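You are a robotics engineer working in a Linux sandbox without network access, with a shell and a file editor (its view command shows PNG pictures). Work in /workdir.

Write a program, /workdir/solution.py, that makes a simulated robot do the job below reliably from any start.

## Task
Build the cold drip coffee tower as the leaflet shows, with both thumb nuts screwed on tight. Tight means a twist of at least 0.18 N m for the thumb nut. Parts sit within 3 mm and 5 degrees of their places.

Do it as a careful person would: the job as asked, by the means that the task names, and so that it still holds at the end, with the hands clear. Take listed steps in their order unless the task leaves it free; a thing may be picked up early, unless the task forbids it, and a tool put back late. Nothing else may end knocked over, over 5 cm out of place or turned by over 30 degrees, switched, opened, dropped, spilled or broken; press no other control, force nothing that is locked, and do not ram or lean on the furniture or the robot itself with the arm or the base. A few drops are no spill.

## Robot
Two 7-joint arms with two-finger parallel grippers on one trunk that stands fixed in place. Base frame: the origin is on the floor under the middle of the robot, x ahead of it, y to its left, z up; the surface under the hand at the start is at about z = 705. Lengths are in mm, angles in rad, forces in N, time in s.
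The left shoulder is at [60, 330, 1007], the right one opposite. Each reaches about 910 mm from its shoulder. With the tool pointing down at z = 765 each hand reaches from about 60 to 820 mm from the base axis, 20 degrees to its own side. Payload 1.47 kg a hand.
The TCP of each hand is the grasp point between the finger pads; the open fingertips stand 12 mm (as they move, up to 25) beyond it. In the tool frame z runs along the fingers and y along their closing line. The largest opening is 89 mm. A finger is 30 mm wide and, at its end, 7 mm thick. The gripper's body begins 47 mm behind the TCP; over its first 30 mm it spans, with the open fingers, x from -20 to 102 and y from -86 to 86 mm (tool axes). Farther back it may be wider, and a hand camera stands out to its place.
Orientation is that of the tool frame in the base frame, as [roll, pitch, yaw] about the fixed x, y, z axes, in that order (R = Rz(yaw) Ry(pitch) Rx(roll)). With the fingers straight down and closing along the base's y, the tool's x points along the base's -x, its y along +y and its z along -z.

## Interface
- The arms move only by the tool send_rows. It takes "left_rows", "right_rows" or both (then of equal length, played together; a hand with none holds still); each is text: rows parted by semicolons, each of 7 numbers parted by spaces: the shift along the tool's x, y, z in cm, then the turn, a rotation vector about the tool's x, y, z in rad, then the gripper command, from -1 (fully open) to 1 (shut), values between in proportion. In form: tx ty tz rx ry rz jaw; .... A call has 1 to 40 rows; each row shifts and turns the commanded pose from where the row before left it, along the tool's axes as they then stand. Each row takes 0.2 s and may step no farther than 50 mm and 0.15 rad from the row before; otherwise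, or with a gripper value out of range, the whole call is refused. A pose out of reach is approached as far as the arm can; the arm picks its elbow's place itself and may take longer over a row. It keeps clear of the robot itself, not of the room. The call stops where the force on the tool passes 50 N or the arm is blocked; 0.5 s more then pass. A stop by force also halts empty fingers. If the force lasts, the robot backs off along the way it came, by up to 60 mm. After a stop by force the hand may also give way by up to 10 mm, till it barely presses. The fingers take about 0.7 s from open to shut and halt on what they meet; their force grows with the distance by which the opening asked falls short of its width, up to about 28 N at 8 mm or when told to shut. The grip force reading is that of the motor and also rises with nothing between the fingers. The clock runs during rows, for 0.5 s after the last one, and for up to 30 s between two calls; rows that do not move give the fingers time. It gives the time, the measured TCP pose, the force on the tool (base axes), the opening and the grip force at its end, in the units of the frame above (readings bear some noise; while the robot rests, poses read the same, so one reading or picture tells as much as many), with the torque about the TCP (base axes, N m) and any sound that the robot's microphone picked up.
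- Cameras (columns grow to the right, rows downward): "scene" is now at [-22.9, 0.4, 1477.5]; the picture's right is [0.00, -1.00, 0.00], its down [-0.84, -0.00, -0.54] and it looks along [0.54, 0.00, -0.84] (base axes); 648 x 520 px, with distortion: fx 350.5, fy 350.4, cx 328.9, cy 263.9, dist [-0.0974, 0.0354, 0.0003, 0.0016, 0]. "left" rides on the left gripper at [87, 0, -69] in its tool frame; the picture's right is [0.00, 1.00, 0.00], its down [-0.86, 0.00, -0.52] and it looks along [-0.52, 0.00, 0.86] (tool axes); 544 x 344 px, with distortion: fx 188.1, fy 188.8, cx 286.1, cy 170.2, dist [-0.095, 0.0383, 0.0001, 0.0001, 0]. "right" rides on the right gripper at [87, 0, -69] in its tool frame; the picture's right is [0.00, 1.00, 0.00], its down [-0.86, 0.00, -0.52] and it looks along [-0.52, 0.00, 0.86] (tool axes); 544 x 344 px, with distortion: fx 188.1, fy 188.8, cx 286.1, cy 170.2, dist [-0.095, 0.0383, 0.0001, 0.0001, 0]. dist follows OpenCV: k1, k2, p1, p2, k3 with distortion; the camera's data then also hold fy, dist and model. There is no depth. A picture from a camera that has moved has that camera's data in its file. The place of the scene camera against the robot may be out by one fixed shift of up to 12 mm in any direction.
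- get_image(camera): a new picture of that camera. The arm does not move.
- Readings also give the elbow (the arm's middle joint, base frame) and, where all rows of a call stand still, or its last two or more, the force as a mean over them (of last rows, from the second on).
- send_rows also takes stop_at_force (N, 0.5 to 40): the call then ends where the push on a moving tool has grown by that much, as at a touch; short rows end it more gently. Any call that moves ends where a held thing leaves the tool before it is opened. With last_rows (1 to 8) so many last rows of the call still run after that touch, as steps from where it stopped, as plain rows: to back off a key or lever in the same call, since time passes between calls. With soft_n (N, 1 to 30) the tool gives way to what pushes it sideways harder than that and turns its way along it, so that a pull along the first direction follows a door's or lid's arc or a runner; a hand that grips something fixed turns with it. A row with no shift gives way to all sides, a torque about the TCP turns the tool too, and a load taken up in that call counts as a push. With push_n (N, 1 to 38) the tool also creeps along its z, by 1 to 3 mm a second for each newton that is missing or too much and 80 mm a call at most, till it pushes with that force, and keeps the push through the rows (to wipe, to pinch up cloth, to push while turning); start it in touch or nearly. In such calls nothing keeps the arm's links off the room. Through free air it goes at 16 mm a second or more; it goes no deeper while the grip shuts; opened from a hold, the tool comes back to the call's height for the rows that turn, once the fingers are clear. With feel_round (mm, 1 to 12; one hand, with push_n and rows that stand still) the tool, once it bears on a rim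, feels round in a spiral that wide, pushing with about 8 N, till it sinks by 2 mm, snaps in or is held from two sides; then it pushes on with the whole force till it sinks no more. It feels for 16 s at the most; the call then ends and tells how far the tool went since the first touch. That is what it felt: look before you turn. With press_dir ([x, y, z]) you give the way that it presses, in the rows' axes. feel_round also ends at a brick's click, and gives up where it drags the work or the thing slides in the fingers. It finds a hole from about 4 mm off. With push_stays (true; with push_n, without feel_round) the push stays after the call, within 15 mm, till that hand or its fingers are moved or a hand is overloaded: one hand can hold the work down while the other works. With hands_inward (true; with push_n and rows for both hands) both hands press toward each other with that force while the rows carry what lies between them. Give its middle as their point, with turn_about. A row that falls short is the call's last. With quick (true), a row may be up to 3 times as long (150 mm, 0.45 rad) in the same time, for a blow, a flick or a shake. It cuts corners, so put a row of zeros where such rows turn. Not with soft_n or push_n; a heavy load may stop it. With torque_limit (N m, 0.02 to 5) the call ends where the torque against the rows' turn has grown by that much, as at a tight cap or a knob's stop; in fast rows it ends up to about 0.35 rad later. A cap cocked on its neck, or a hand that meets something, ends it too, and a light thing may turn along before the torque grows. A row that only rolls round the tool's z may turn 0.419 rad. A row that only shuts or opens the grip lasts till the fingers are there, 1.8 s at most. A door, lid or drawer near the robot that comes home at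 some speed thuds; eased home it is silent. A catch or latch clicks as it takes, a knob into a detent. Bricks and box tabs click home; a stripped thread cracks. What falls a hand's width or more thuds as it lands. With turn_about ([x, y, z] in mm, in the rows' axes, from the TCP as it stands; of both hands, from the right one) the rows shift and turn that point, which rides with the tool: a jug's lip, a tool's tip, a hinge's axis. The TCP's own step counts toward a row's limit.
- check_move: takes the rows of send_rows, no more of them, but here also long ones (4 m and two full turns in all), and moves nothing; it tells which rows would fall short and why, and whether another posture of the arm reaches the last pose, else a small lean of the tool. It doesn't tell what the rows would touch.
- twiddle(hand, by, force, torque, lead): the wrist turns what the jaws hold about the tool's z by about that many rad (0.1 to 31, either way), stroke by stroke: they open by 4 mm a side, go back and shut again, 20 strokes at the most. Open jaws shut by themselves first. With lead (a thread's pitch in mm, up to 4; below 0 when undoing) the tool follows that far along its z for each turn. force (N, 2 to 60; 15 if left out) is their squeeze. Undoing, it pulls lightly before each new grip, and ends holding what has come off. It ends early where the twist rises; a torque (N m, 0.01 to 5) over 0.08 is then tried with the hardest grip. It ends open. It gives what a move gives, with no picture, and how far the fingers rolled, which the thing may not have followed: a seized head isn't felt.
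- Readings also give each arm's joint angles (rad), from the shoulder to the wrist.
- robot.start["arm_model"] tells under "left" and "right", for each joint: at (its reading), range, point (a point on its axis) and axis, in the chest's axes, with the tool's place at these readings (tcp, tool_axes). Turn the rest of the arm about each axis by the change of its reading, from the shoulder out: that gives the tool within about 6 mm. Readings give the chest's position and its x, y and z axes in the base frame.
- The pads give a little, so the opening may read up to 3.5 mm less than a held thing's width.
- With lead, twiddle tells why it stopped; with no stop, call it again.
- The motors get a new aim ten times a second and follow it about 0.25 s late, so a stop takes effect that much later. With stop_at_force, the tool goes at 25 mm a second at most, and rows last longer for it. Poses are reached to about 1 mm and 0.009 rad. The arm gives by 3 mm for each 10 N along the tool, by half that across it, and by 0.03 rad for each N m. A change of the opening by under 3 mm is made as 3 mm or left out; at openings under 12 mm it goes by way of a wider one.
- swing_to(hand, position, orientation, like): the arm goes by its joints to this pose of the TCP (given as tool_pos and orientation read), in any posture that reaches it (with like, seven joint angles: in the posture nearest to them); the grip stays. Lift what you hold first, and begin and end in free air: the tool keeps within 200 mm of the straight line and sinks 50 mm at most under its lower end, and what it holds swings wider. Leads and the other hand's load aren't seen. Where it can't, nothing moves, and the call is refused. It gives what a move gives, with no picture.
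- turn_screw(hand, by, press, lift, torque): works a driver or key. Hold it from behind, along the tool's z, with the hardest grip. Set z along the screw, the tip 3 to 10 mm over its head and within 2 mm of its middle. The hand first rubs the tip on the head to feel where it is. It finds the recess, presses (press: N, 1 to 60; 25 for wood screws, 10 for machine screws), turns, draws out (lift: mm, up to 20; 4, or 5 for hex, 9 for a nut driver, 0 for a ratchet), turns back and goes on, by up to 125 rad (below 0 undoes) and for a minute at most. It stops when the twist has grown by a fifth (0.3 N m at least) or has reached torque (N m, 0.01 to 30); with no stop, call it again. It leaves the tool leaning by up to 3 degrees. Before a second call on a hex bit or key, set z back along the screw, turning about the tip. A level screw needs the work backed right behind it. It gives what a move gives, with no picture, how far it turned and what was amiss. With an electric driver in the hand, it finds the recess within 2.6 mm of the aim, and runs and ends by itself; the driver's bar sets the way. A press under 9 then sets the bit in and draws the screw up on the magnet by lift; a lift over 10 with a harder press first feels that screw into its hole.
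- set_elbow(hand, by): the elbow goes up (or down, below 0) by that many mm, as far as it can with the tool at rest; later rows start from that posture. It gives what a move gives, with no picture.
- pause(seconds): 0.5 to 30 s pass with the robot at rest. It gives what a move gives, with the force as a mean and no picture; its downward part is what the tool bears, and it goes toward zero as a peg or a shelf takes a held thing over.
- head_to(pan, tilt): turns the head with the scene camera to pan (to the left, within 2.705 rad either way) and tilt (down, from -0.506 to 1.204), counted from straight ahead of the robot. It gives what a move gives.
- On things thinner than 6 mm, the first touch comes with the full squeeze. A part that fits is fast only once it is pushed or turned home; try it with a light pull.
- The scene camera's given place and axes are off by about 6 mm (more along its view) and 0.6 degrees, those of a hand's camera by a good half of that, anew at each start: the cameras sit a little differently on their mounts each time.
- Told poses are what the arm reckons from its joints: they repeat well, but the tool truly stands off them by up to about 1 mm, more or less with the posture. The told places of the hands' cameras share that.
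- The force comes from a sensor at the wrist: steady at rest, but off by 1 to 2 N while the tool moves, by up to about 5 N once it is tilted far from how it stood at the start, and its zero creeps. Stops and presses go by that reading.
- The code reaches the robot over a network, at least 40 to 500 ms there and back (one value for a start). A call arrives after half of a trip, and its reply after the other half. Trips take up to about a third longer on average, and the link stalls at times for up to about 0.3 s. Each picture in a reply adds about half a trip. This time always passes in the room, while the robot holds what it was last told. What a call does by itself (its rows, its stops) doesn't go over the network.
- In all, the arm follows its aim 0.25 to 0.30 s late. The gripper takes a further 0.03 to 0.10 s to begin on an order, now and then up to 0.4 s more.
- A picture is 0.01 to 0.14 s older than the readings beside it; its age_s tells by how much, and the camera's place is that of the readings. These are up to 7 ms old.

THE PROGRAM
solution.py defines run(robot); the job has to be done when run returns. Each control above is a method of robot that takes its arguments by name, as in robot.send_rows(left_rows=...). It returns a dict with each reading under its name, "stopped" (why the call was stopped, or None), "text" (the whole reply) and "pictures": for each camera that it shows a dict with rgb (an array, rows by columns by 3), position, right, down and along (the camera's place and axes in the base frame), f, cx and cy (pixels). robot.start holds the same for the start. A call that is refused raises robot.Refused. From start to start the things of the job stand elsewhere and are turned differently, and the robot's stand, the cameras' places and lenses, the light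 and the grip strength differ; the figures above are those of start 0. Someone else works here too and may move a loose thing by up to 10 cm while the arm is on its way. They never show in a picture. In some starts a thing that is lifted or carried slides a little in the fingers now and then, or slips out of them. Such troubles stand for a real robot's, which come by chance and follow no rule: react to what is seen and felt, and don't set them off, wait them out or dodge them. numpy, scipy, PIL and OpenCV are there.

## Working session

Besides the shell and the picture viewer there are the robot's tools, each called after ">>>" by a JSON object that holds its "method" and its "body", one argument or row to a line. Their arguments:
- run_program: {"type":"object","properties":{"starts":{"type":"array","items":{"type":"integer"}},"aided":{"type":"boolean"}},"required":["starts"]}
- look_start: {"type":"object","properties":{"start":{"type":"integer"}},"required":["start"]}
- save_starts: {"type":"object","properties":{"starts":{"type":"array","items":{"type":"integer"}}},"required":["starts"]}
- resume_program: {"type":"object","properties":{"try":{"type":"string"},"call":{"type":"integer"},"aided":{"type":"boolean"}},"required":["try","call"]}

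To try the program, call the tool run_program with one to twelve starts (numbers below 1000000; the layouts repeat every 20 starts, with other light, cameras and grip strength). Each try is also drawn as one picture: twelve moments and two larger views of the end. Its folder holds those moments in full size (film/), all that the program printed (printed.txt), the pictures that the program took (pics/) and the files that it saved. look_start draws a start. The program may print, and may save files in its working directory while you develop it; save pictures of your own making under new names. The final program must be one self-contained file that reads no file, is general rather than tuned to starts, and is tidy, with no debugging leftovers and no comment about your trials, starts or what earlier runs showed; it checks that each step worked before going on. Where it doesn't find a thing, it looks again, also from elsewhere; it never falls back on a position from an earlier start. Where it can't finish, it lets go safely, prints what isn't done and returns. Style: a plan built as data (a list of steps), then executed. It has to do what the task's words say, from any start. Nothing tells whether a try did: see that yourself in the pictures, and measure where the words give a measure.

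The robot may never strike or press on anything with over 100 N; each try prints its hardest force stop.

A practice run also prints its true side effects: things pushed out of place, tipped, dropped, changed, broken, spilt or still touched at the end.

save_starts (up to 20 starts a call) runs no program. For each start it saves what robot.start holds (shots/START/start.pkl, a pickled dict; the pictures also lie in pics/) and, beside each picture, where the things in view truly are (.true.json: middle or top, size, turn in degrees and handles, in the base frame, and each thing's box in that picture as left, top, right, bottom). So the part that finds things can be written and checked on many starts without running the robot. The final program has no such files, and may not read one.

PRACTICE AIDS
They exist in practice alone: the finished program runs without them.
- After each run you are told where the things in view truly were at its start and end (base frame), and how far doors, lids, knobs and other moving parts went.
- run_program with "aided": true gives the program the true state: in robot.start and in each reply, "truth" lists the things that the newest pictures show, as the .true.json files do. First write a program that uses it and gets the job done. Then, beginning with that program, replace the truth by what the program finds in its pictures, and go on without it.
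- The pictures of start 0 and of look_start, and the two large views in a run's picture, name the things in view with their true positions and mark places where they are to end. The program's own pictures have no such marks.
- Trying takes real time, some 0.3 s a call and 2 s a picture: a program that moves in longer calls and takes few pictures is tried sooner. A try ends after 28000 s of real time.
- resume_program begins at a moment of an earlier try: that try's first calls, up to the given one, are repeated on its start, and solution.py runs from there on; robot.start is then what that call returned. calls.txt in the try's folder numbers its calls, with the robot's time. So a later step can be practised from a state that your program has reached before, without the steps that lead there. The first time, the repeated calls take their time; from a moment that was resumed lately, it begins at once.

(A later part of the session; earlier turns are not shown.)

>>> {"method": "run_program", "body": {
  "starts": [240,241,242,243,244,245,246,247,248,249,250,251]
}}

```text
start 240: the program ran to its end; ended at 1386 s after 682 calls; force stops 0; side effects: none; picture: runs/044_start240/film.png
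truly, at the start (base frame, mm): tower base middle [462.0, -40.0, 717.0], turned -90.0 degrees; long post middle [575.0, -240.0, 792.0], turned -96.0 degrees; short post middle [560.0, -379.0, 762.0], turned -96.0 degrees; long post middle [568.0, -309.0, 792.0], turned -96.0 degrees; short post middle [552.0, -448.0, 762.0], turned -96.0 degrees; drip jug middle [513.0, 155.0, 749.0], turned -84.0 degrees; jug funnel middle [330.0, 142.0, 719.0], turned -84.0 degrees; cup shelf middle [364.0, -285.0, 723.0], turned 60.0 degrees; grounds cup middle [506.0, 257.0, 741.0], turned -84.0 degrees; sieve disc middle [404.0, 296.0, 734.0], turned -84.0 degrees; cup lid middle [320.0, 237.0, 719.0], turned -84.0 degrees; flask shelf middle [489.0, -295.0, 723.0], turned -96.0 degrees; water flask middle [491.0, 358.0, 761.0], turned -84.0 degrees; valve needle middle [417.0, 198.0, 775.0], turned -84.0 degrees; flask lid middle [310.0, 331.0, 719.0], turned -84.0 degrees; thumb nut middle [388.0, -425.0, 718.0], turned -96.0 degrees
truly, at the end (base frame, mm): tower base middle [462.0, -40.0, 717.0], turned -90.0 degrees; long post middle [462.0, 30.0, 797.0], turned 0.0 degrees; short post middle [462.0, -110.0, 919.0], turned -92.0 degrees; long post middle [462.0, -110.0, 797.0], turned -91.0 degrees; short post middle [463.0, 29.0, 919.0], turned 0.0 degrees; drip jug middle [463.0, -41.0, 763.0], turned 143.0 degrees; jug funnel middle [463.0, -41.0, 806.0], turned -99.0 degrees; cup shelf middle [462.0, -40.0, 860.0], turned 90.0 degrees; grounds cup middle [463.0, -40.0, 868.0], turned -54.0 degrees; cup lid middle [462.0, -40.0, 903.0], turned -162.0 degrees; flask shelf middle [463.0, -40.0, 957.0], turned 90.0 degrees; water flask middle [463.0, -41.0, 993.0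], turned -113.0 degrees; valve needle middle [463.0, -40.0, 1011.0], turned -97.0 degrees; flask lid middle [464.0, -41.0, 1048.0], turned 172.0 degrees; thumb nut middle [462.0, -110.0, 972.0], turned -69.0 degrees; thumb nut middle [463.0, 29.0, 972.0], turned -52.0 degrees
<drip jug: the drip jug was not where it had been>, drip jug -0.7 slid, second short post 0.2 slid, flask shelf 1.9 x2, 0.25/18, first thumb nut 8.5 slid, 0.25/17, second thumb nut 9.3 slid, END, <The tower is built.>

start 241: the program ran to its end; ended at 1644 s after 835 calls; force stops 0; side effects: none; picture: runs/044_start241/film.png
truly, at the start (base frame, mm): tower base middle [460.0, 27.0, 717.0], turned -91.0 degrees; long post middle [534.0, -184.0, 792.0], turned -97.0 degrees; short post middle [516.0, -323.0, 762.0], turned -97.0 degrees; long post middle [525.0, -253.0, 792.0], turned -97.0 degrees; short post middle [507.0, -392.0, 762.0], turned -97.0 degrees; drip jug middle [540.0, 193.0, 749.0], turned -90.0 degrees; jug funnel middle [357.0, 200.0, 719.0], turned -90.0 degrees; cup shelf middle [364.0, -228.0, 723.0], turned -97.0 degrees; grounds cup middle [544.0, 295.0, 741.0], turned -90.0 degrees; sieve disc middle [447.0, 345.0, 734.0], turned -90.0 degrees; cup lid middle [357.0, 295.0, 719.0], turned -90.0 degrees; flask shelf middle [446.0, -238.0, 723.0], turned -97.0 degrees; water flask middle [540.0, 397.0, 761.0], turned -90.0 degrees; valve needle middle [449.0, 246.0, 775.0], turned -90.0 degrees; flask lid middle [357.0, 390.0, 719.0], turned -90.0 degrees; thumb nut middle [344.0, -366.0, 718.0], turned -97.0 degrees
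truly, at the end (base frame, mm): tower base middle [460.0, 27.0, 717.0], turned -91.0 degrees; long post middle [462.0, 97.0, 797.0], turned -2.0 degrees; short post middle [458.0, -43.0, 919.0], turned -93.0 degrees; long post middle [458.0, -43.0, 797.0], turned -92.0 degrees; short post middle [462.0, 97.0, 919.0], turned 0.0 degrees; drip jug middle [460.0, 28.0, 763.0], turned -91.0 degrees; jug funnel middle [460.0, 28.0, 806.0], turned -92.0 degrees; cup shelf middle [459.0, 27.0, 860.0], turned -91.0 degrees; grounds cup middle [460.0, 28.0, 868.0], turned -168.0 degrees; cup lid middle [460.0, 28.0, 903.0], turned -152.0 degrees; flask shelf middle [460.0, 27.0, 957.0], turned -92.0 degrees; water flask middle [461.0, 27.0, 993.0], turned -103.0 degrees; valve needle middle [461.0, 27.0, 1011.0], turned -92.0 degrees; flask lid middle [461.0, 27.0, 1048.0], turned -61.0 degrees; thumb nut middle [458.0, -43.0, 972.0], turned -74.0 degrees; thumb nut middle [462.0, 97.0, 972.0], turned -23.0 degrees
second long post 0.6 slid, cup lid 0.7 slid, flask shelf 3.0 x2, 0.25/17, <second thumb nut: the second thumb nut was not where it had been>, <second thumb nut: the second thumb nut slipped out of the fingers>, <second thumb nut: the second thumb nut was not where it had been>, set_down, SHORT@554, <second thumb nut: the left arm stopped on its way: it fell short>, set_down, set_down, SHORT@577, <second thumb nut: the left arm stopped on its way: it fell short>, set_down, <second thumb nut: the second thumb nut lies the other way round>, set_down, set_down, 0.25/18, second thumb nut 9.0 x2, flask lid -1.6 slid, END, <The tower is built.>

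start 242: the program ran to its end; ended at 1578 s after 714 calls; force stops 0; side effects: none; picture: runs/044_start242/film.png
truly, at the start (base frame, mm): tower base middle [503.0, 16.0, 717.0], turned -102.0 degrees; long post middle [536.0, -180.0, 792.0], turned -81.0 degrees; short post middle [558.0, -319.0, 762.0], turned -81.0 degrees; long post middle [547.0, -249.0, 792.0], turned -81.0 degrees; short post middle [569.0, -388.0, 762.0], turned -81.0 degrees; drip jug middle [623.0, 200.0, 749.0], turned -88.0 degrees; jug funnel middle [440.0, 199.0, 719.0], turned -88.0 degrees; cup shelf middle [322.0, -146.0, 721.0], turned 79.0 degrees; grounds cup middle [623.0, 302.0, 741.0], turned -88.0 degrees; sieve disc middle [524.0, 348.0, 734.0], turned -88.0 degrees; cup lid middle [436.0, 294.0, 719.0], turned -88.0 degrees; flask shelf middle [467.0, -257.0, 723.0], turned -81.0 degrees; water flask middle [614.0, 403.0, 761.0], turned -88.0 degrees; valve needle middle [530.0, 249.0, 775.0], turned -88.0 degrees; flask lid middle [432.0, 389.0, 719.0], turned -88.0 degrees; thumb nut middle [405.0, -409.0, 718.0], turned -81.0 degrees
truly, at the end (base frame, mm): tower base middle [503.0, 16.0, 717.0], turned -102.0 degrees; long post middle [518.0, 84.0, 797.0], turned -13.0 degrees; short post middle [518.0, 83.0, 919.0], turned -13.0 degrees; long post middle [488.0, -52.0, 797.0], turned 78.0 degrees; short post middle [488.0, -52.0, 919.0], turned 77.0 degrees; drip jug middle [502.0, 15.0, 763.0], turned -97.0 degrees; jug funnel middle [501.0, 15.0, 806.0], turned -100.0 degrees; cup shelf middle [503.0, 16.0, 860.0], turned 78.0 degrees; grounds cup middle [502.0, 16.0, 868.0], turned -145.0 degrees; cup lid middle [502.0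, 16.0, 903.0], turned -115.0 degrees; flask shelf middle [503.0, 16.0, 957.0], turned 78.0 degrees; water flask middle [503.0, 16.0, 993.0], turned -119.0 degrees; valve needle middle [504.0, 16.0, 1011.0], turned -116.0 degrees; flask lid middle [504.0, 16.0, 1048.0], turned -117.0 degrees; thumb nut middle [488.0, -52.0, 972.0], turned -50.0 degrees; thumb nut middle [518.0, 83.0, 972.0], turned -52.0 degrees
second long post -2.6 x2, first short post 0.2 slid, second short post 0.8 x12 slid slid slid, flask shelf 2.8 slid, 0.25/17, first thumb nut 9.4 slid, 0.25/17, flask lid 0.7 slid, END, <The tower is built.>

start 243: the program ran to its end; ended at 1256 s after 669 calls; force stops 0; side effects: none; picture: runs/044_start243/film.png
truly, at the start (base frame, mm): tower base middle [491.0, -140.0, 717.0], turned -80.0 degrees; long post middle [600.0, -337.0, 792.0], turned -86.0 degrees; short post middle [609.0, -477.0, 762.0], turned -86.0 degrees; long post middle [605.0, -407.0, 792.0], turned -86.0 degrees; short post middle [614.0, -546.0, 762.0], turned -86.0 degrees; drip jug middle [562.0, 53.0, 749.0], turned -85.0 degrees; jug funnel middle [379.0, 45.0, 719.0], turned -85.0 degrees; cup shelf middle [352.0, -393.0, 718.0], turned -87.0 degrees; grounds cup middle [558.0, 155.0, 741.0], turned -85.0 degrees; sieve disc middle [457.0, 197.0, 734.0], turned -85.0 degrees; cup lid middle [372.0, 140.0, 719.0], turned -85.0 degrees; flask shelf middle [525.0, -407.0, 723.0], turned -86.0 degrees; water flask middle [546.0, 256.0, 761.0], turned -85.0 degrees; valve needle middle [468.0, 98.0, 775.0], turned -85.0 degrees; flask lid middle [364.0, 234.0, 719.0], turned -85.0 degrees; thumb nut middle [449.0, -552.0, 718.0], turned -86.0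 degrees
truly, at the end (base frame, mm): tower base middle [491.0, -140.0, 717.0], turned -80.0 degrees; long post middle [502.0, -209.0, 797.0], turned 9.0 degrees; short post middle [480.0, -72.0, 919.0], turned 10.0 degrees; long post middle [479.0, -72.0, 797.0], turned -81.0 degrees; short post middle [502.0, -209.0, 919.0], turned 9.0 degrees; drip jug middle [491.0, -140.0, 763.0], turned -106.0 degrees; jug funnel middle [492.0, -141.0, 806.0], turned -90.0 degrees; cup shelf middle [491.0, -140.0, 860.0], turned 99.0 degrees; grounds cup middle [490.0, -140.0, 868.0], turned -47.0 degrees; cup lid middle [490.0, -141.0, 903.0], turned -107.0 degrees; flask shelf middle [491.0, -140.0, 957.0], turned 100.0 degrees; water flask middle [492.0, -141.0, 993.0], turned -120.0 degrees; valve needle middle [492.0, -141.0, 1011.0], turned -103.0 degrees; flask lid middle [493.0, -142.0, 1048.0], turned -105.0 degrees; thumb nut middle [502.0, -209.0, 972.0], turned -148.0 degrees; thumb nut middle [480.0, -72.0, 972.0], turned -49.0 degrees
flask shelf 2.4, 0.25/18, 0.25/17, END, <The tower is built.>

start 244: the program ran to its end; ended at 1351 s after 718 calls; force stops 0; side effects: none; picture: runs/044_start244/film.png
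truly, at the start (base frame, mm): tower base middle [495.0, -155.0, 717.0], turned -88.0 degrees; long post middle [588.0, -345.0, 792.0], turned -92.0 degrees; short post middle [583.0, -485.0, 762.0], turned -92.0 degrees; long post middle [586.0, -415.0, 792.0], turned -92.0 degrees; short post middle [581.0, -555.0, 762.0], turned -92.0 degrees; drip jug middle [567.0, 26.0, 749.0], turned -97.0 degrees; jug funnel middle [386.0, 56.0, 719.0], turned -97.0 degrees; cup shelf middle [360.0, -393.0, 723.0], turned 51.0 degrees; grounds cup middle [583.0, 127.0, 741.0], turned -97.0 degrees; sieve disc middle [493.0, 189.0, 734.0], turned -97.0 degrees; cup lid middle [398.0, 150.0, 719.0], turned -97.0 degrees; flask shelf middle [506.0, -408.0, 723.0], turned -92.0 degrees; water flask middle [592.0, 229.0, 761.0], turned -97.0 degrees; valve needle middle [483.0, 90.0, 775.0], turned -97.0 degrees; flask lid middle [410.0, 245.0, 719.0], turned -97.0 degrees; thumb nut middle [416.0, -545.0, 718.0], turned -92.0 degrees
truly, at the end (base frame, mm): tower base middle [495.0, -155.0, 717.0], turned -88.0 degrees; long post middle [497.0, -225.0, 797.0], turned -89.0 degrees; short post middle [497.0, -225.0, 919.0], turned 89.0 degrees; long post middle [493.0, -85.0, 797.0], turned -90.0 degrees; short post middle [494.0, -85.0, 919.0], turned 1.0 degrees; drip jug middle [495.0, -156.0, 763.0], turned -110.0 degrees; jug funnel middle [494.0, -156.0, 806.0], turned -95.0 degrees; cup shelf middle [495.0, -155.0, 860.0], turned 91.0 degrees; grounds cup middle [494.0, -155.0, 868.0], turned -170.0 degrees; cup lid middle [495.0, -156.0, 903.0], turned -112.0 degrees; flask shelf middle [496.0, -156.0, 957.0], turned 91.0 degrees; water flask middle [496.0,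 -156.0, 993.0], turned -128.0 degrees; valve needle middle [496.0, -157.0, 1011.0], turned -107.0 degrees; flask lid middle [496.0, -155.0, 1048.0], turned -125.0 degrees; thumb nut middle [497.0, -225.0, 972.0], turned -82.0 degrees; thumb nut middle [494.0, -85.0, 972.0], turned -62.0 degrees
drip jug -2.3 slid, first short post 0.5 slid, second short post -0.2 slid, flask shelf 3.8 x10 slid, 0.25/18, 0.25/17, flask lid 1.3 slid, END, <The tower is built.>

start 245: the program ran to its end; ended at 1373 s after 688 calls; force stops 0; side effects: none; picture: runs/044_start245/film.png
truly, at the start (base frame, mm): tower base middle [426.0, -156.0, 717.0], turned -93.0 degrees; long post middle [476.0, -324.0, 792.0], turned -91.0 degrees; short post middle [475.0, -464.0, 762.0], turned -91.0 degrees; long post middle [475.0, -394.0, 792.0], turned -91.0 degrees; short post middle [474.0, -534.0, 762.0], turned -91.0 degrees; drip jug middle [493.0, 39.0, 749.0], turned -95.0 degrees; jug funnel middle [311.0, 63.0, 719.0], turned -95.0 degrees; cup shelf middle [243.0, -294.0, 721.0], turned -57.0 degrees; grounds cup middle [506.0, 140.0, 741.0], turned -95.0 degrees; sieve disc middle [414.0, 199.0, 734.0], turned -95.0 degrees; cup lid middle [320.0, 157.0, 719.0], turned -95.0 degrees; flask shelf middle [396.0, -388.0, 723.0], turned -91.0 degrees; water flask middle [512.0, 242.0, 761.0], turned -95.0 degrees; valve needle middle [408.0, 100.0, 775.0], turned -95.0 degrees; flask lid middle [329.0, 252.0, 719.0], turned -95.0 degrees; thumb nut middle [309.0, -526.0, 718.0], turned -91.0 degrees
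truly, at the end (base frame, mm): tower base middle [426.0, -156.0, 717.0], turned -93.0 degrees; long post middle [429.0, -86.0, 797.0], turned -4.0 degrees; short post middle [423.0, -226.0, 919.0], turned 87.0 degrees; long post middle [423.0, -226.0, 797.0], turned 87.0 degrees; short post middle [430.0, -86.0, 919.0], turned -4.0 degrees; drip jug middle [427.0, -156.0, 763.0], turned -114.0 degrees; jug funnel middle [427.0, -157.0, 806.0], turned -98.0 degrees; cup shelf middle [426.0, -156.0, 860.0], turned -93.0 degrees; grounds cup middle [427.0, -157.0, 868.0], turned -176.0 degrees; cup lid middle [427.0, -156.0, 903.0], turned -97.0 degrees; flask shelf middle [426.0, -156.0, 957.0], turned 87.0 degrees; water flask middle [427.0, -156.0, 993.0], turned -127.0 degrees; valve needle middle [427.0, -156.0, 1011.0], turned -114.0 degrees; flask lid middle [428.0, -157.0, 1048.0], turned -172.0 degrees; thumb nut middle [423.0, -226.0, 972.0], turned -50.0 degrees; thumb nut middle [430.0, -86.0, 972.0], turned -52.0 degrees
second long post -1.1 x3, flask shelf 2.7 x2 slid, 0.25/17, 0.25/17, END, <The tower is built.>

start 246: the program ran to its end; ended at 1211 s after 677 calls; force stops 0; side effects: none; picture: runs/044_start246/film.png
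truly, at the start (base frame, mm): tower base middle [446.0, -96.0, 717.0], turned -96.0 degrees; long post middle [535.0, -296.0, 792.0], turned -94.0 degrees; short post middle [525.0, -436.0, 762.0], turned -94.0 degrees; long post middle [530.0, -366.0, 792.0], turned -94.0 degrees; short post middle [520.0, -505.0, 762.0], turned -94.0 degrees; drip jug middle [523.0, 103.0, 749.0], turned -86.0 degrees; jug funnel middle [340.0, 98.0, 719.0], turned -86.0 degrees; cup shelf middle [347.0, -366.0, 722.0], turned 82.0 degrees; grounds cup middle [521.0, 205.0, 741.0], turned -86.0 degrees; sieve disc middle [421.0, 249.0, 734.0], turned -86.0 degrees; cup lid middle [334.0, 193.0, 719.0], turned -86.0 degrees; flask shelf middle [451.0, -355.0, 723.0], turned -94.0 degrees; water flask middle [510.0, 306.0, 761.0], turned -86.0 degrees; valve needle middle [430.0, 150.0, 775.0], turned -86.0 degrees; flask lid middle [328.0, 288.0, 719.0], turned -86.0 degrees; thumb nut middle [356.0, -489.0, 718.0], turned -94.0 degrees
truly, at the end (base frame, mm): tower base middle [446.0, -96.0, 717.0], turned -96.0 degrees; long post middle [439.0, -166.0, 797.0], turned -94.0 degrees; short post middle [454.0, -27.0, 919.0], turned -8.0 degrees; long post middle [454.0, -27.0, 797.0], turned -7.0 degrees; short post middle [439.0, -166.0, 919.0], turned 89.0 degrees; drip jug middle [447.0, -96.0, 763.0], turned -92.0 degrees; jug funnel middle [447.0, -96.0, 806.0], turned -78.0 degrees; cup shelf middle [446.0, -96.0, 860.0], turned 84.0 degrees; grounds cup middle [446.0, -97.0, 868.0], turned -167.0 degrees; cup lid middle [446.0, -97.0, 903.0], turned -141.0 degrees; flask shelf middle [446.0, -96.0, 957.0], turned 84.0 degrees; water flask middle [446.0, -97.0,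 993.0], turned -122.0 degrees; valve needle middle [447.0, -97.0, 1011.0], turned -107.0 degrees; flask lid middle [447.0, -97.0, 1048.0], turned 176.0 degrees; thumb nut middle [439.0, -166.0, 972.0], turned -78.0 degrees; thumb nut middle [454.0, -27.0, 972.0], turned -61.0 degrees
cup shelf 2.5, second short post 0.6 slid, flask shelf 2.0 x2 slid, 0.25/18, 0.25/18, END, <The tower is built.>

start 247: the program ran to its end; ended at 1283 s after 667 calls; force stops 0; side effects: none; picture: runs/044_start247/film.png
truly, at the start (base frame, mm): tower base middle [470.0, 14.0, 717.0], turned -96.0 degrees; long post middle [537.0, -170.0, 792.0], turned -90.0 degrees; short post middle [538.0, -310.0, 762.0], turned -90.0 degrees; long post middle [538.0, -240.0, 792.0], turned -90.0 degrees; short post middle [538.0, -380.0, 762.0], turned -90.0 degrees; drip jug middle [556.0, 198.0, 749.0], turned -91.0 degrees; jug funnel middle [373.0, 210.0, 719.0], turned -91.0 degrees; cup shelf middle [351.0, -198.0, 723.0], turned 91.0 degrees; grounds cup middle [562.0, 300.0, 741.0], turned -91.0 degrees; sieve disc middle [466.0, 352.0, 734.0], turned -91.0 degrees; cup lid middle [375.0, 304.0, 719.0], turned -91.0 degrees; flask shelf middle [458.0, -235.0, 723.0], turned -90.0 degrees; water flask middle [561.0, 402.0, 761.0], turned -91.0 degrees; valve needle middle [467.0, 253.0, 775.0], turned -91.0 degrees; flask lid middle [377.0, 399.0, 719.0], turned -91.0 degrees; thumb nut middle [373.0, -376.0, 718.0], turned -90.0 degrees
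truly, at the end (base frame, mm): tower base middle [470.0, 14.0, 717.0], turned -96.0 degrees; long post middle [478.0, 84.0, 797.0], turned -6.0 degrees; short post middle [462.0, -55.0, 919.0], turned -97.0 degrees; long post middle [462.0, -55.0, 797.0], turned -96.0 degrees; short post middle [478.0, 84.0, 919.0], turned -6.0 degrees; drip jug middle [471.0, 14.0, 763.0], turned -98.0 degrees; jug funnel middle [470.0, 14.0, 806.0], turned -98.0 degrees; cup shelf middle [470.0, 14.0, 860.0], turned 83.0 degrees; grounds cup middle [469.0, 14.0, 868.0], turned -173.0 degrees; cup lid middle [470.0, 13.0, 903.0], turned -113.0 degrees; flask shelf middle [470.0, 14.0, 957.0], turned 84.0 degrees; water flask middle [471.0, 14.0, 993.0], turned -113.0 degrees; valve needle middle [471.0, 15.0, 1011.0], turned -118.0 degrees; flask lid middle [470.0, 14.0, 1048.0], turned -126.0 degrees; thumb nut middle [462.0, -55.0, 972.0], turned -71.0 degrees; thumb nut middle [478.0, 84.0, 972.0], turned -69.0 degrees
second long post -0.1 slid, flask shelf 2.1 x2 slid, 0.25/17, 0.25/17, flask lid 1.5 slid, END, <The tower is built.>

start 248: the program ran to its end; ended at 1220 s after 624 calls; force stops 0; side effects: none; picture: runs/044_start248/film.png
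truly, at the start (base frame, mm): tower base middle [425.0, -81.0, 717.0], turned -88.0 degrees; long post middle [479.0, -272.0, 792.0], turned -83.0 degrees; short post middle [495.0, -411.0, 762.0], turned -83.0 degrees; long post middle [487.0, -342.0, 792.0], turned -83.0 degrees; short post middle [503.0, -481.0, 762.0], turned -83.0 degrees; drip jug middle [489.0, 109.0, 749.0], turned -84.0 degrees; jug funnel middle [306.0, 96.0, 719.0], turned -84.0 degrees; cup shelf middle [278.0, -229.0, 721.0], turned 94.0 degrees; grounds cup middle [481.0, 211.0, 741.0], turned -84.0 degrees; sieve disc middle [379.0, 250.0, 734.0], turned -84.0 degrees; cup lid middle [295.0, 191.0, 719.0], turned -84.0 degrees; flask shelf middle [407.0, -346.0, 723.0], turned -83.0 degrees; water flask middle [466.0, 312.0, 761.0], turned -84.0 degrees; valve needle middle [393.0, 152.0, 775.0], turned -84.0 degrees; flask lid middle [285.0, 285.0, 719.0], turned -84.0 degrees; thumb nut middle [339.0, -495.0, 718.0], turned -83.0 degrees
truly, at the end (base frame, mm): tower base middle [425.0, -81.0, 717.0], turned -88.0 degrees; long post middle [422.0, -10.0, 797.0], turned 1.0 degrees; short post middle [422.0, -10.0, 919.0], turned 1.0 degrees; long post middle [427.0, -151.0, 797.0], turned 92.0 degrees; short post middle [434.0, -455.0, 721.0], turned -75.0 degrees; drip jug middle [426.0, -81.0, 763.0], turned 129.0 degrees; jug funnel middle [426.0, -81.0, 806.0], turned -82.0 degrees; cup shelf middle [425.0, -81.0, 860.0], turned 92.0 degrees; grounds cup middle [425.0, -79.0, 868.0], turned -51.0 degrees; cup lid middle [425.0, -79.0, 903.0], turned -156.0 degrees; flask shelf middle [390.0, -339.0, 723.0], turned 88.0 degrees; water flask middle [466.0, 312.0, 761.0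], turned -84.0 degrees; valve needle middle [393.0, 152.0, 775.0], turned -84.0 degrees; flask lid middle [285.0, 285.0, 719.0], turned -84.0 degrees; thumb nut middle [340.0, -490.0, 718.0], turned -84.0 degrees; thumb nut middle [418.0, -489.0, 718.0], turned -78.0 degrees
<drip jug: the drip jug was not where it had been>, cup shelf 1.7, <flask shelf: the flask shelf does not sit in its place>, <the flask shelf went home by feel, but the pictures do not show it clearly>, flask shelf 3.0 x2, <first thumb nut: the first thumb nut met nothing where its place should be>, <first thumb nut: the first thumb nut met nothing where its place should be>, set_down, <first thumb nut: the first thumb nut met nothing where its place should be>, <first thumb nut: the first thumb nut met nothing where its place should be>, set_down, <first thumb nut: the first thumb nut met nothing where its place should be>, <first thumb nut: the first thumb nut met nothing where its place should be>, set_down, <first thumb nut: the first thumb nut met nothing where its place should be>, <first thumb nut: the first thumb nut met nothing where its place should be>, set_down, <first thumb nut: the first thumb nut met nothing where its place should be>, <first thumb nut: the first thumb nut met nothing where its place should be>, <Stopped: first thumb nut: no success in 10 attempts. Not in place: first thumb nut, second thumb nut, water fl>, set_down

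start 249: the program ran to its end; ended at 1202 s after 670 calls; force stops 0; side effects: none; picture: runs/044_start249/film.png
truly, at the start (base frame, mm): tower base middle [575.0, -91.0, 717.0], turned -93.0 degrees; long post middle [657.0, -289.0, 792.0], turned -87.0 degrees; short post middle [664.0, -429.0, 762.0], turned -87.0 degrees; long post middle [661.0, -359.0, 792.0], turned -87.0 degrees; short post middle [667.0, -499.0, 762.0], turned -87.0 degrees; drip jug middle [661.0, 97.0, 749.0], turned -88.0 degrees; jug funnel middle [478.0, 99.0, 719.0], turned -88.0 degrees; cup shelf middle [389.0, -181.0, 711.0], turned 99.0 degrees; grounds cup middle [662.0, 200.0, 741.0], turned -88.0 degrees; sieve disc middle [564.0, 247.0, 734.0], turned -88.0 degrees; cup lid middle [475.0, 194.0, 719.0], turned -88.0 degrees; flask shelf middle [581.0, -358.0, 723.0], turned -87.0 degrees; water flask middle [655.0, 301.0, 761.0], turned -88.0 degrees; valve needle middle [569.0, 148.0, 775.0], turned -88.0 degrees; flask lid middle [473.0, 289.0, 719.0], turned -88.0 degrees; thumb nut middle [502.0, -502.0, 718.0], turned -87.0 degrees
truly, at the end (base frame, mm): tower base middle [575.0, -91.0, 717.0], turned -93.0 degrees; long post middle [571.0, -161.0, 797.0], turned -94.0 degrees; short post middle [579.0, -22.0, 919.0], turned -4.0 degrees; long post middle [579.0, -21.0, 797.0], turned -94.0 degrees; short post middle [571.0, -161.0, 919.0], turned 85.0 degrees; drip jug middle [575.0, -91.0, 763.0], turned -91.0 degrees; jug funnel middle [574.0, -92.0, 806.0], turned -92.0 degrees; cup shelf middle [575.0, -91.0, 860.0], turned 86.0 degrees; grounds cup middle [576.0, -91.0, 868.0], turned -162.0 degrees; cup lid middle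 [576.0, -90.0, 903.0], turned -90.0 degrees; flask shelf middle [574.0, -92.0, 957.0], turned 86.0 degrees; water flask middle [575.0, -93.0, 993.0], turned -108.0 degrees; valve needle middle [575.0, -93.0, 1011.0], turned -91.0 degrees; flask lid middle [575.0, -94.0, 1048.0], turned -108.0 degrees; thumb nut middle [571.0, -161.0, 972.0], turned -65.0 degrees; thumb nut middle [579.0, -22.0, 972.0], turned -64.0 degrees
first short post 1.0 x2, flask shelf 2.6, 0.25/17, 0.25/18, END, <The tower is built.>

start 250: the program ran to its end; ended at 1172 s after 661 calls; force stops 0; side effects: none; picture: runs/044_start250/film.png
truly, at the start (base frame, mm): tower base middle [544.0, -47.0, 717.0], turned -78.0 degrees; long post middle [595.0, -229.0, 792.0], turned -77.0 degrees; short post middle [626.0, -365.0, 762.0], turned -77.0 degrees; long post middle [611.0, -297.0, 792.0], turned -77.0 degrees; short post middle [641.0, -434.0, 762.0], turned -77.0 degrees; drip jug middle [658.0, 138.0, 749.0], turned -89.0 degrees; jug funnel middle [475.0, 142.0, 719.0], turned -89.0 degrees; cup shelf middle [451.0, -328.0, 723.0], turned -77.0 degrees; grounds cup middle [661.0, 240.0, 741.0], turned -89.0 degrees; sieve disc middle [563.0, 288.0, 734.0], turned -89.0 degrees; cup lid middle [474.0, 237.0, 719.0], turned -89.0 degrees; flask shelf middle [531.0, -310.0, 723.0], turned -77.0 degrees; water flask middle [656.0, 341.0, 761.0], turned -89.0 degrees; valve needle middle [567.0, 189.0, 775.0], turned -89.0 degrees; flask lid middle [473.0, 332.0, 719.0], turned -89.0 degrees; thumb nut middle [479.0, -465.0, 718.0], turned -77.0 degrees
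truly, at the end (base frame, mm): tower base middle [544.0, -47.0, 717.0], turned -78.0 degrees; long post middle [530.0, 22.0, 797.0], turned -80.0 degrees; short post middle [530.0, 22.0, 919.0], turned 11.0 degrees; long post middle [558.0, -115.0, 797.0], turned 11.0 degrees; short post middle [558.0, -115.0, 919.0], turned 9.0 degrees; drip jug middle [544.0, -46.0, 763.0], turned -91.0 degrees; jug funnel middle [543.0, -47.0, 806.0], turned -93.0 degrees; cup shelf middle [543.0, -46.0, 860.0], turned 101.0 degrees; grounds cup middle [544.0, -46.0, 868.0], turned -152.0 degrees; cup lid middle [544.0, -46.0, 903.0], turned -93.0 degrees; flask shelf middle [544.0, -47.0, 957.0], turned 102.0 degrees; water flask middle [543.0, -47.0, 993.0], turned -107.0 degrees; valve needle middle [543.0, -47.0, 1011.0], turned -112.0 degrees; flask lid middle [544.0, -47.0, 1048.0], turned -108.0 degrees; thumb nut middle [558.0, -115.0, 972.0], turned -54.0 degrees; thumb nut middle [530.0, 22.0, 972.0], turned -38.0 degrees
flask shelf 2.9, 0.25/17, 0.25/17, END, <The tower is built.>

start 251: the program ran to its end; ended at 804 s after 451 calls; force stops 0; side effects: none; picture: runs/044_start251/film.png
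truly, at the start (base frame, mm): tower base middle [572.0, -97.0, 717.0], turned -87.0 degrees; long post middle [629.0, -291.0, 792.0], turned -89.0 degrees; short post middle [631.0, -431.0, 762.0], turned -89.0 degrees; long post middle [630.0, -361.0, 792.0], turned -89.0 degrees; short post middle [633.0, -501.0, 762.0], turned -89.0 degrees; drip jug middle [610.0, 94.0, 749.0], turned -87.0 degrees; jug funnel middle [427.0, 92.0, 719.0], turned -87.0 degrees; cup shelf middle [436.0, -350.0, 723.0], turned 79.0 degrees; grounds cup middle [609.0, 196.0, 741.0], turned -87.0 degrees; sieve disc middle [510.0, 241.0, 734.0], turned -87.0 degrees; cup lid middle [422.0, 187.0, 719.0], turned -87.0 degrees; flask shelf middle [550.0, -357.0, 723.0], turned -89.0 degrees; water flask middle [600.0, 298.0, 761.0], turned -87.0 degrees; valve needle middle [517.0, 143.0, 775.0], turned -87.0 degrees; flask lid middle [418.0, 282.0, 719.0], turned -87.0 degrees; thumb nut middle [467.0, -498.0, 718.0], turned -89.0 degrees
truly, at the end (base frame, mm): tower base middle [572.0, -97.0, 717.0], turned -87.0 degrees; long post middle [569.0, -27.0, 797.0], turned -86.0 degrees; short post middle [577.0, -167.0, 919.0], turned 93.0 degrees; long post middle [577.0, -167.0, 797.0], turned 3.0 degrees; short post middle [568.0, -27.0, 919.0], turned 4.0 degrees; drip jug middle [572.0, -97.0, 763.0], turned -101.0 degrees; jug funnel middle [572.0, -97.0, 806.0], turned -100.0 degrees; cup shelf middle [573.0, -97.0, 860.0], turned 93.0 degrees; grounds cup middle [573.0, -98.0, 868.0], turned -157.0 degrees; cup lid middle [573.0, -97.0, 903.0], turned -100.0 degrees; flask shelf middle [573.0, -97.0, 957.0], turned 94.0 degrees; water flask middle [600.0, 298.0, 761.0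], turned -87.0 degrees; valve needle middle [517.0, 143.0, 775.0], turned -87.0 degrees; flask lid middle [418.0, 282.0, 719.0], turned -87.0 degrees; thumb nut middle [566.0, -158.0, 976.0], turned -106.0 degrees; thumb nut middle [547.0, -497.0, 718.0], turned -89.0 degrees
first short post 0.9 x2, flask shelf 2.6 x5, <first thumb nut: the first thumb nut slipped out of the fingers>, <Stopped: the first thumb nut is not to be found. Not in place: first thumb nut, second thumb nut, water flask,>
```

```bash
cd /workdir; cat sec.sh br.sh; ./sec.sh 044_start248 "first short post" all | cut -c1-200 | head -120
```

```text
#!/bin/bash
# sec.sh run "step" [all]
f=$(ls -d runs/$1*|head -1)/trace.txt
awk -v s="== $2" 'index($0,"== ")==1{p=index($0,s)==1} p' $f | if [ -n "$3" ]; then cat; else grep -v -E "^   [0-9]+ (send|look|swin)" ; fi | cut -c1-${W:-175}
#!/bin/bash
# br.sh run first last : compact lines between two call numbers
awk -v a=$2 -v b=$3 '/^   [0-9]+ /{n=$1} n>=a && n<=b' $(ls -d runs/$1*|head -1)/trace.txt | grep -v -E "^   [0-9]+ look" | sed -e 's/ T\[[^]]*\]//' -e "s/{'stop_at_force': \([0-9.]*\)}/s\1/" -e 's/stopped in row/STOP/' -e 's/\[0. 0. 0.\] \[0. 0. 0.\] //' -e 's/  */ /g' | cut -c1-${W:-140}
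== first short post at call 280
  pick first short post right grip 0 [ 503.7 -480.8  709.4] y-83.2 t[0. 0.] tilt 0
   281 send l [ 378.9  318.8 1090.2] F[ 0.4 -0.1 -0.6] T[30. 30. 10.] gap 88.4 j6 1.3 el 1263   
   282 swin l [ 379.9  318.5 1090.1] F[-0.1  0.5 -0.3] T[-70. -20. -10.] gap 88.4 j6 1.3 el 1267   
   283 send r [ 503.3 -480.5  925.7] F[ 0.1  0.4 -0.2] T[-70.   0. -20.] gap 88.9 j6 1.0 el 1298   
   284 send r [ 503.1 -480.3  925.5] F[-0.1  0.6 -0.4] T[-90. -20. -20.] gap 40.0 j6 1.0 el 1298   
   285 look
  stays True [0.53] 0.53
  track first short post moved [ 0.1 -0.1 -0.1] [ 503.8 -480.9  709.3] y-83.4 t[0. 0.] true None
   286 send r [ 503.4 -480.3  854.8] F[ 0.   0.5 -0.4] T[-80.   0. -10.] gap 40.0 j6 0.8 el 1289 {'stop_at_force': 6}  
   287 look
  stays True [0.51] 0.18
  track first short post moved [ 0.1 -0.1 -0.1] [ 503.9 -481.1  709.2] y-83.3 t[0. 0.] true None
   288 send r [ 503.2 -479.7  786.6] F[ 0.   0.4 -0.4] T[-70. -10. -10.] gap 40.0 j6 0.6 el 1272 {'stop_at_force': 6}  
   289 look
  track first short post moved [-0. -0.  0.] [ 503.9 -481.1  709.2] y-83.7 t[-0.1  0.1] true None
   290 send r [ 503.3 -479.8  786.9] F[ 0.   0.5 -0.4] T[-90.   0. -20.] gap 24.0 j6 0.6 el 1272   
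   291 look
   292 send r [ 503.2 -480.3  811.6] F[ 0.1  0.4 -0.8] T[-70.  10. -20.] gap 24.0 j6 0.7 el 1279   
   293 send r [ 502.7 -479.9 1018.9] F[ 0.   0.4 -0.8] T[-60.   0. -20.] gap 24.0 j6 1.2 el 1302   
   294 send r [ 429.4 -150.8 1019.7] F[ 0.1  0.3 -0.6] T[-50.   0. -10.] gap 24.0 j6 1.2 el 1303   
   295 send r [ 427.5 -150.8 1002.3] F[ 0.1  0.4 -0.7] T[-70.  10. -20.] gap 24.0 j6 1.2 el 1303   
   296 look
  held d [0. 0. 0.] [0. 0. 0.] is [ 428.8 -150.3  924.4] y91.9 t[-0.2 -0.3] 0.68 0.7  true None
  seat d [-0.8 -0.9  0. ] [ 427.9 -151.7  865.8] y91.7 t[0. 0.] 
   297 send r [ 427.4 -151.9 1002.5] F[ 0.1  0.3 -0.6] T[-50.   0. -10.] gap 24.0 j6 1.2 el 1303   
   298 send r [ 427.  -151.6  977.5] F[ 0.2  0.4 -0.6] T[-70.  20. -10.] gap 24.0 j6 1.1 el 1303 {'stop_at_force': 6}  
   299 look
  held d [0. 0. 0.] [0. 0. 0.] is [ 428.  -152.1  899.7] y91.9 t[-0.   0.2] 0.73 0.73  true None
  seat d [ 0.   0.2 -0. ] [ 427.9 -151.5  865.8] y91.6 t[0. 0.] 
   300 send r [ 427.1 -151.8  977.5] F[ 0.1  0.4 -0.7] T[-70.  10. -10.] gap 24.0 j6 1.1 el 1303   
   301 send r [ 427.  -151.8  965.3] F[ 0.1  0.3 -0.6] T[-40.  10. -10.] gap 24.0 j6 1.1 el 1304 {'stop_at_force': 6}  
   302 look
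  held d [0. 0. 0.] [0. 0. 0.] is [ 427.6 -152.   887.5] y91.4 t[0.3 0.1] 0.71 0.71  true None
  seat d [-0. -0. -0.] [ 427.9 -151.5  865.8] y91.6 t[0. 0.] 
   303 send r [ 427.3 -152.   960.7] F[ 0.   0.3 -0.6] T[-60.   0. -10.] gap 24.0 j6 1.1 el 1304 {'stop_at_force': 3}  
   304 send r [ 427.4 -151.   960.4] F[ 0.   0.3 -0.7] T[-50. -10. -10.] gap 24.0 j6 1.1 el 1304 {'stop_at_force': 3}  
  lined up, off [ 0.1  0.3 -0.1]
   305 send r [ 427.6 -151.1  943.8] F[ 0.  -0.1  0.3] T[-70.  10. -10.] gap 24.0 j6 1.0 el 1304 {'stop_at_force': 7} stopped in row 22 (right hand): the force on the tool cha
  lowered to 0.3 for -5.0 STOP
   306 send r [ 426.6 -150.4  943.7] F[ 0.   0.4 -0.3] T[-70.   0. -20.] gap 34.1 j6 1.0 el 1304   
   307 send r [ 426.6 -151.   989. ] F[ 0.   0.4 -0.4] T[-60.   0. -20.] gap 34.1 j6 1.2 el 1303   
   308 send r [ 426.6 -151.   988.8] F[ 0.   0.3 -0.4] T[-50.   0. -20.] gap 88.4 j6 1.2 el 1303   
   309 look
  placed [ 428.2 -151.   865.6] y91.7 t[-0.   0.1] off [ 0.3  0.5 -0.2] [0.28] true None
```

View /workdir/runs/044_start248/film.png

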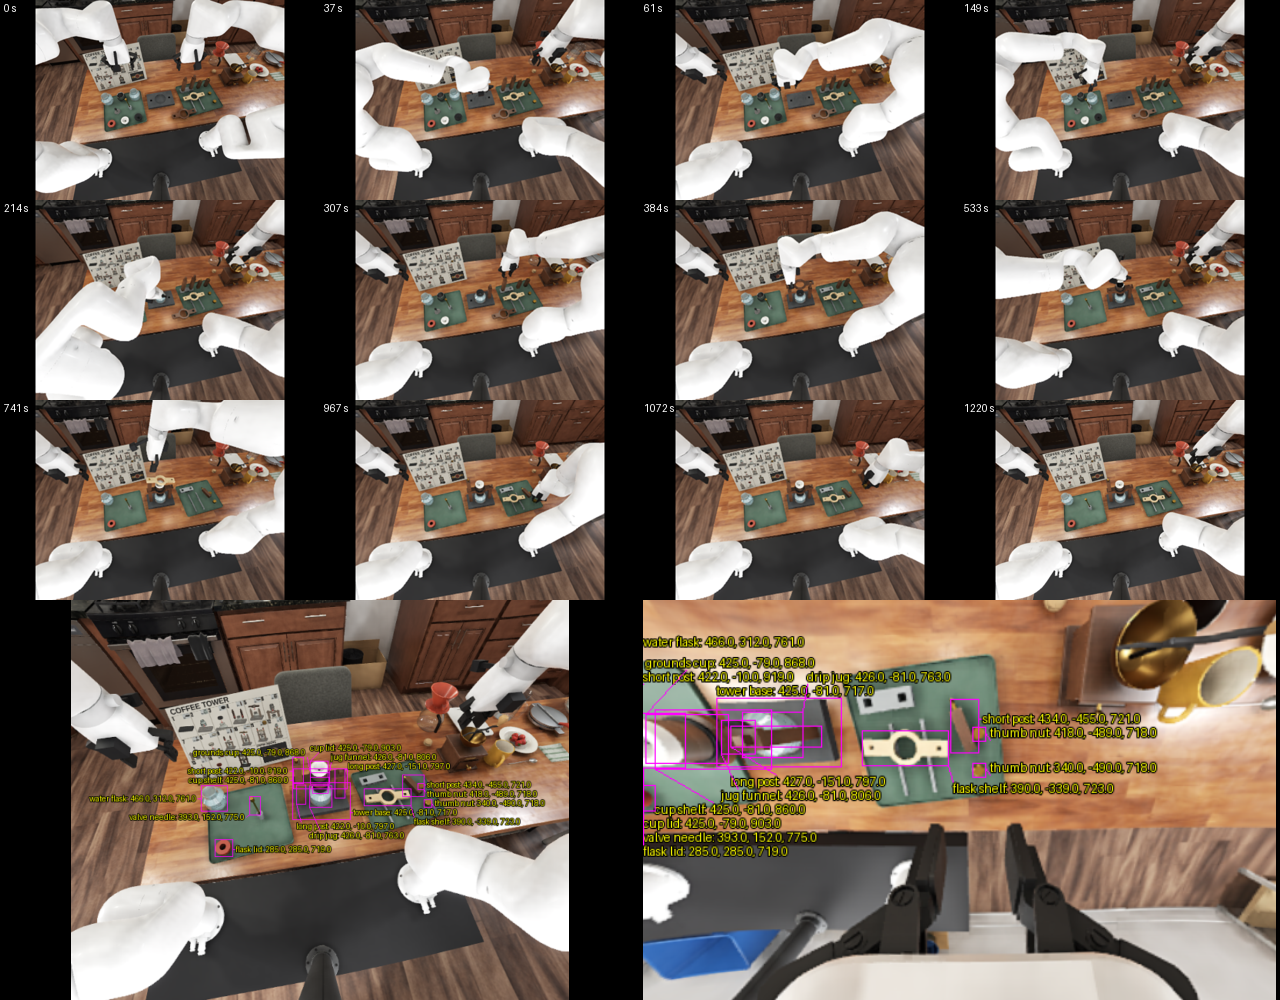

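```bash
cd /workdir && ./sec.sh 044_start248 "flask shelf" all | sed -e 's/ T\[[^]]*\]//' -e "s/{'stop_at_force': \([0-9.]*\)}/s\1/" -e 's/stopped in row/STOP/' -e 's/  */ /g' | cut -c1-170 | head -150
```

```text
== flask shelf at call 337
 pick flask shelf right grip 0 [ 407.5 -345.8 716.9] y-83.4 t[0.4 0.1] tilt 0
 338 send r [ 422.1 -11.1 1019.8] F[ 0.1 0.5 -0.4] gap 88.9 j6 1.3 el 1299 
 339 send r [ 412.4 -398.2 1017.6] F[ 0.2 0.4 -0.3] gap 88.9 j6 1.3 el 1295 
 340 send r [ 413.5 -396.6 842.4] F[ 0.1 0.4 -0.2] gap 88.9 j6 0.7 el 1304 
 341 send r [ 413.5 -396.6 842.2] F[ 0.1 0.4 -0.2] gap 48.4 j6 0.7 el 1304 
 342 look
 stays True [0.71] 0.72
 track flask shelf moved [-0.1 0.1 0.2] [ 407.4 -345.8 717.1] y-83.3 t[ 1. -0.1] true None
 343 send r [ 414.7 -398.1 771.7] F[ 0.3 0.4 -0.3] gap 48.4 j6 0.5 el 1296 s6 
 344 look
 stays True [0.65] 0.65
 track flask shelf moved [-0.1 -0. -0. ] [ 407.3 -345.8 717.1] y-83.2 t[ 1.6 -0.1] true None
 345 send r [ 413.4 -397.8 743.2] F[ 0. 0.3 -0.4] gap 48.4 j6 0.4 el 1287 s6 
 346 look
 track flask shelf moved [-0.9 0. -0. ] [ 406.4 -345.7 717.1] y-82.2 t[ 0.3 -0.4] true None
 347 send r [ 413.3 -397.8 743.3] F[-0.1 0.3 -0.2] gap 31.9 j6 0.4 el 1287 
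 348 look
 349 send r [ 413.3 -397.9 768.3] F[ 0. 0.5 -0.7] gap 31.9 j6 0.5 el 1295 
 350 send r [ 413.2 -399. 1019.6] F[ 0.1 0.3 -0.7] gap 31.9 j6 1.3 el 1296 
 351 send r [ 423.2 -26.8 1041. ] F[ 0.5 -0.2 -0.7] gap 31.9 j6 1.3 el 1300 
 352 look
 held d [0. 0. 0.] [0. 0. 0.] is [ 425.8 -81.4 1016.4] y91.6 t[-0.1 2.2] 0.75 0.75 true None
 seat d [-0. 0.1 0. ] [425.8 -80.8 950.4] y91.9 t[0. 0.] ['[ 428.2 -151. 865.5] y91.6 t[-0. 0.1]', '[423.3 -11.2 865.3] y92.1 t[0.1 0.3]']
 353 send r [ 423.2 -26.4 1040.9] F[ 0.2 0.3 -0.8] gap 31.9 j6 1.3 el 1300 
 354 send r [ 423.1 -26.1 1017.7] F[ 0.1 0.4 -0.8] gap 31.9 j6 1.3 el 1300 s6 
 355 look
 held d [0. 0. 0.] [0. 0. 0.] is [426.5 -80.3 993. ] y92.1 t[-0.1 2.2] 0.78 0.79 true None
 seat d [ 0. -0.2 -0. ] [425.8 -81. 950.4] y91.9 t[0. 0.] ['[ 428.2 -151.1 865.5] y91.6 t[-0. 0.1]', '[423.2 -11.6 865.3] y92.1 t[0.2 0.3]']
 356 send r [ 422.3 -26.6 1017.6] F[ 0.2 0.3 -0.9] gap 31.9 j6 1.3 el 1300 
 357 send r [ 422.7 -27. 1007.5] F[ 0.3 0.4 -0.7] gap 31.9 j6 1.2 el 1300 s6 
 358 look
 held d [0. 0. 0.] [0. 0. 0.] is [425.6 -80.9 982.6] y92.0 t[-0. 1.9] 0.8 0.81 true None
 seat d [ 0. -0. 0.] [425.9 -81. 950.4] y91.9 t[0. 0.] ['[ 428.2 -151.1 865.5] y91.6 t[-0. 0.1]', '[423. -11.6 865.4] y92.3 t[0.4 0.3]']
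 359 send r [ 422.5 -27. 1000.2] F[ 0.2 0.4 -0.7] gap 31.9 j6 1.2 el 1300 s3 
 lined up, off [-0.4 0.1 -0.1]
 360 send r [422.8 -26.9 978.1] F[0.2 0.3 0.4] gap 31.9 j6 1.2 el 1299 s3.0 STOP 27 (right hand): the force on the tool changed
 lowered to 2.7 for -5.0 STOP
 361 look
 held d [0. 0. 0.] [0. 0. 0.] is [425.8 -80.9 953.1] y92.0 t[-0. 1.8] 0.78 0.79 true None
 362 send r [422.5 -28.7 977.6] F[ 0.2 0.2 -0.7] gap 31.9 j6 1.1 el 1300 s3.0 
 363 send r [422.6 -28.6 976.7] F[ 0.2 0.3 -0.2] gap 42.0 j6 1.1 el 1300 
 364 send r [ 422.9 -28.7 1022.3] F[ 0.2 0.3 -0.5] gap 42.0 j6 1.3 el 1301 
 365 send r [ 422.8 -28.8 1022.3] F[ 0.2 0.3 -0.5] gap 88.9 j6 1.3 el 1301 
 366 look
 367 send r [ 422.6 -28.9 1086.4] F[ 0.2 0.5 -0.3] gap 88.9 j6 1.4 el 1301 
 368 send r [ 394.7 -11.8 1086.3] F[ 0.7 0.2 -0.7] gap 88.9 j6 1.1 el 1295 
 369 look
 370 send r [ 393.9 -151. 1086.3] F[ 0.6 0.2 -0.6] gap 88.9 j6 1.1 el 1270 
 371 look
 372 send r [ 315. -81.5 1086.7] F[ 0.9 0.1 -0.7] gap 88.9 j6 1.2 el 1250 
 373 look
 PRINT flask shelf: the flask shelf does not sit in its place
 pick flask shelf right grip 0 [424.8 -85.2 937.1] y92.4 t[ 0.8 -13.5] tilt 14
 374 send r [ 423.5 -39.6 1081.3] F[-0.2 0.1 0.2] gap 88.9 j6 1.3 el 1305 
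 375 send r [ 423.4 -39.7 1081.4] F[-0.2 0.2 0.3] gap 48.0 j6 1.3 el 1305 
 376 look
 stays True [0.62] 0.0
 track flask shelf moved [ 0.1 -0.1 0.2] [424.9 -85.2 937.3] y92.3 t[ 0.7 -13.7] true None
 377 send r [ 421.6 -39.7 1012.1] F[-0.2 0.2 0.3] gap 48.0 j6 1.1 el 1304 s6 
 378 look
 stays True [0.51] 0.0
 track flask shelf moved [-0. -0.1 0.1] [424.8 -85.3 937.4] y92.3 t[ 0.6 -13.6] true None
 379 send r [422.1 -39.6 976.5] F[-0.2 0.3 0.3] gap 48.0 j6 1.0 el 1304 s6 
 380 look
 track flask shelf moved [ 0. -0.1 0.3] [424.9 -85.3 937.7] y92.2 t[ 0.1 -14.1] true None
 381 send r [422.2 -39.6 976.7] F[-0.1 0.2 0.4] gap 31.9 j6 1.0 el 1304 
 382 look
 383 send r [ 422.1 -39.3 1001.3] F[-0.2 0.2 -0.1] gap 31.9 j6 1.0 el 1304 
 384 send r [ 421.9 -39.1 1065.1] F[-0.1 0.2 -0.1] gap 31.9 j6 1.2 el 1305 
 385 send r [ 427.2 -134.1 1065.1] F[ 0.1 0.5 -0.7] gap 31.9 j6 1.4 el 1303 
 386 send r [ 426.6 -134.7 1042.2] F[ 0.1 0.4 -0.6] gap 31.9 j6 1.3 el 1303 
 387 look
 held d [0. 0. 0.] [0. 0. 0.] is [ 425.7 -80.7 1017.5] y-88.1 t[ 0.3 -1.9] 0.67 0.68 true None
 seat d [ 0.1 -0.3 0. ] [425.9 -81.3 950.5] y91.9 t[0. 0.] ['[ 428.2 -151.7 865.5] y91.7 t[-0. 0.2]', '[423. -11.5 865.5] y92.3 t[0.4 0.3]']
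 388 send r [ 426.7 -134.7 1042.4] F[ 0. 0.4 -0.6] gap 31.9 j6 1.3 el 1303 
 389 send r [ 426.7 -135.1 1016.8] F[ 0. 0.4 -0.7] gap 31.9 j6 1.2 el 1303 s6 
 390 look
 held d [0. 0. 0.] [0. 0. 0.] is [425.7 -81.2 992.1] y-88.1 t[ 0.3 -1.9] 0.67 0.69 true None
 seat d [-0.2 -0.5 0. ] [425.7 -81.8 950.5] y91.8 t[0. 0.] ['[ 428. -152.9 865.5] y91.9 t[-0. 0.2]', '[422.8 -11.4 865.5] y92.2 t[0.5 0.3]']
 391 send r [ 426.2 -136.2 1016.7] F[ 0. 0.4 -0.5] gap 31.9 j6 1.2 el 1303 
 392 send r [ 426.7 -136. 1007.5] F[-0.1 0.4 -0.5] gap 31.9 j6 1.2 el 1303 s6 
 393 look
 held d [0. 0. 0.] [0. 0. 0.] is [426. -82.2 983.2] y-88.1 t[-0.3 -2.3] 0.68 0.69 true None
 seat d [ 0. -0. 0.] [425.8 -81.8 950.5] y91.8 t[0. 0.] ['[ 428. -153. 865.6] y92.0 t[-0. 0.2]', '[422.8 -11.4 865.5] y92.2 t[0.5 0.3]']
 394 send r [ 426.7 -136.2 1000.1] F[-0.1 0.4 -0.6] gap 31.9 j6 1.2 el 1303 s3 
 395 send r [ 426.9 -135.3 1000. ] F[ 0. 0.6 -0.5] gap 31.9 j6 1.2 el 1303 s3 
 lined up, off [0.4 0.3 0.1]
 396 send r [ 426.8 -134.1 977.5] F[0.3 0.1 0.6] gap 31.9 j6 1.1 el 1303 s3.0 STOP 26 (right hand): the force on the tool chan
 lowered to 3.0 for -5.0 STOP
 397 look
 held d [0. 0. 0.] [0. 0. 0.] is [426.2 -80. 953.4] y-88.2 t[-0.3 -2.7] 0.72 0.73 true None
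 398 send r [ 427.3 -132.5 978. ] F[-0.1 0.3 2.3] gap 31.9 j6 1.1 el 1304 s3.0 
 399 send r [ 426.5 -132.9 976.9] F[ 0.1 0.4 -0.2] gap 42.0 j6 1.1 el 1304 
 400 send r [ 426.6 -133. 1021.9] F[ 0. 0.4 -0.3] gap 42.0 j6 1.3 el 1303 
 401 send r [ 426.6 -132.9 1021.8] F[ 0.1 0.4 -0.3] gap 88.9 j6 1.3 el 1303 
 402 look
 403 send r [ 426.3 -132.3 1086.4] F[ 0.2 0.4 -0.3] gap 88.9 j6 1.4 el 1303 
 404 send r [ 395.9 -9.3 1085.1] F[ 0.7 0.3 -0.5] gap 88.9 j6 1.1 el 1301 
 405 look
 406 send r [ 396.5 -149.9 1086.7] F[ 0.7 0.3 -0.6] gap 88.9 j6 1.1 el 1280 
 407 look
 408 send r [ 316.8 -78.5 1086.4] F[ 0.9 0.3 -0.6] gap 88.9 j6 1.2 el 1267 
 409 look
 PRINT the flask shelf went home by feel, but the pictures do not show it clearly
 placed [426.8 -79.5 950.5] y-88.4 t[0. 0.] off [1. 2.3 0. ] [0.08] true None
```

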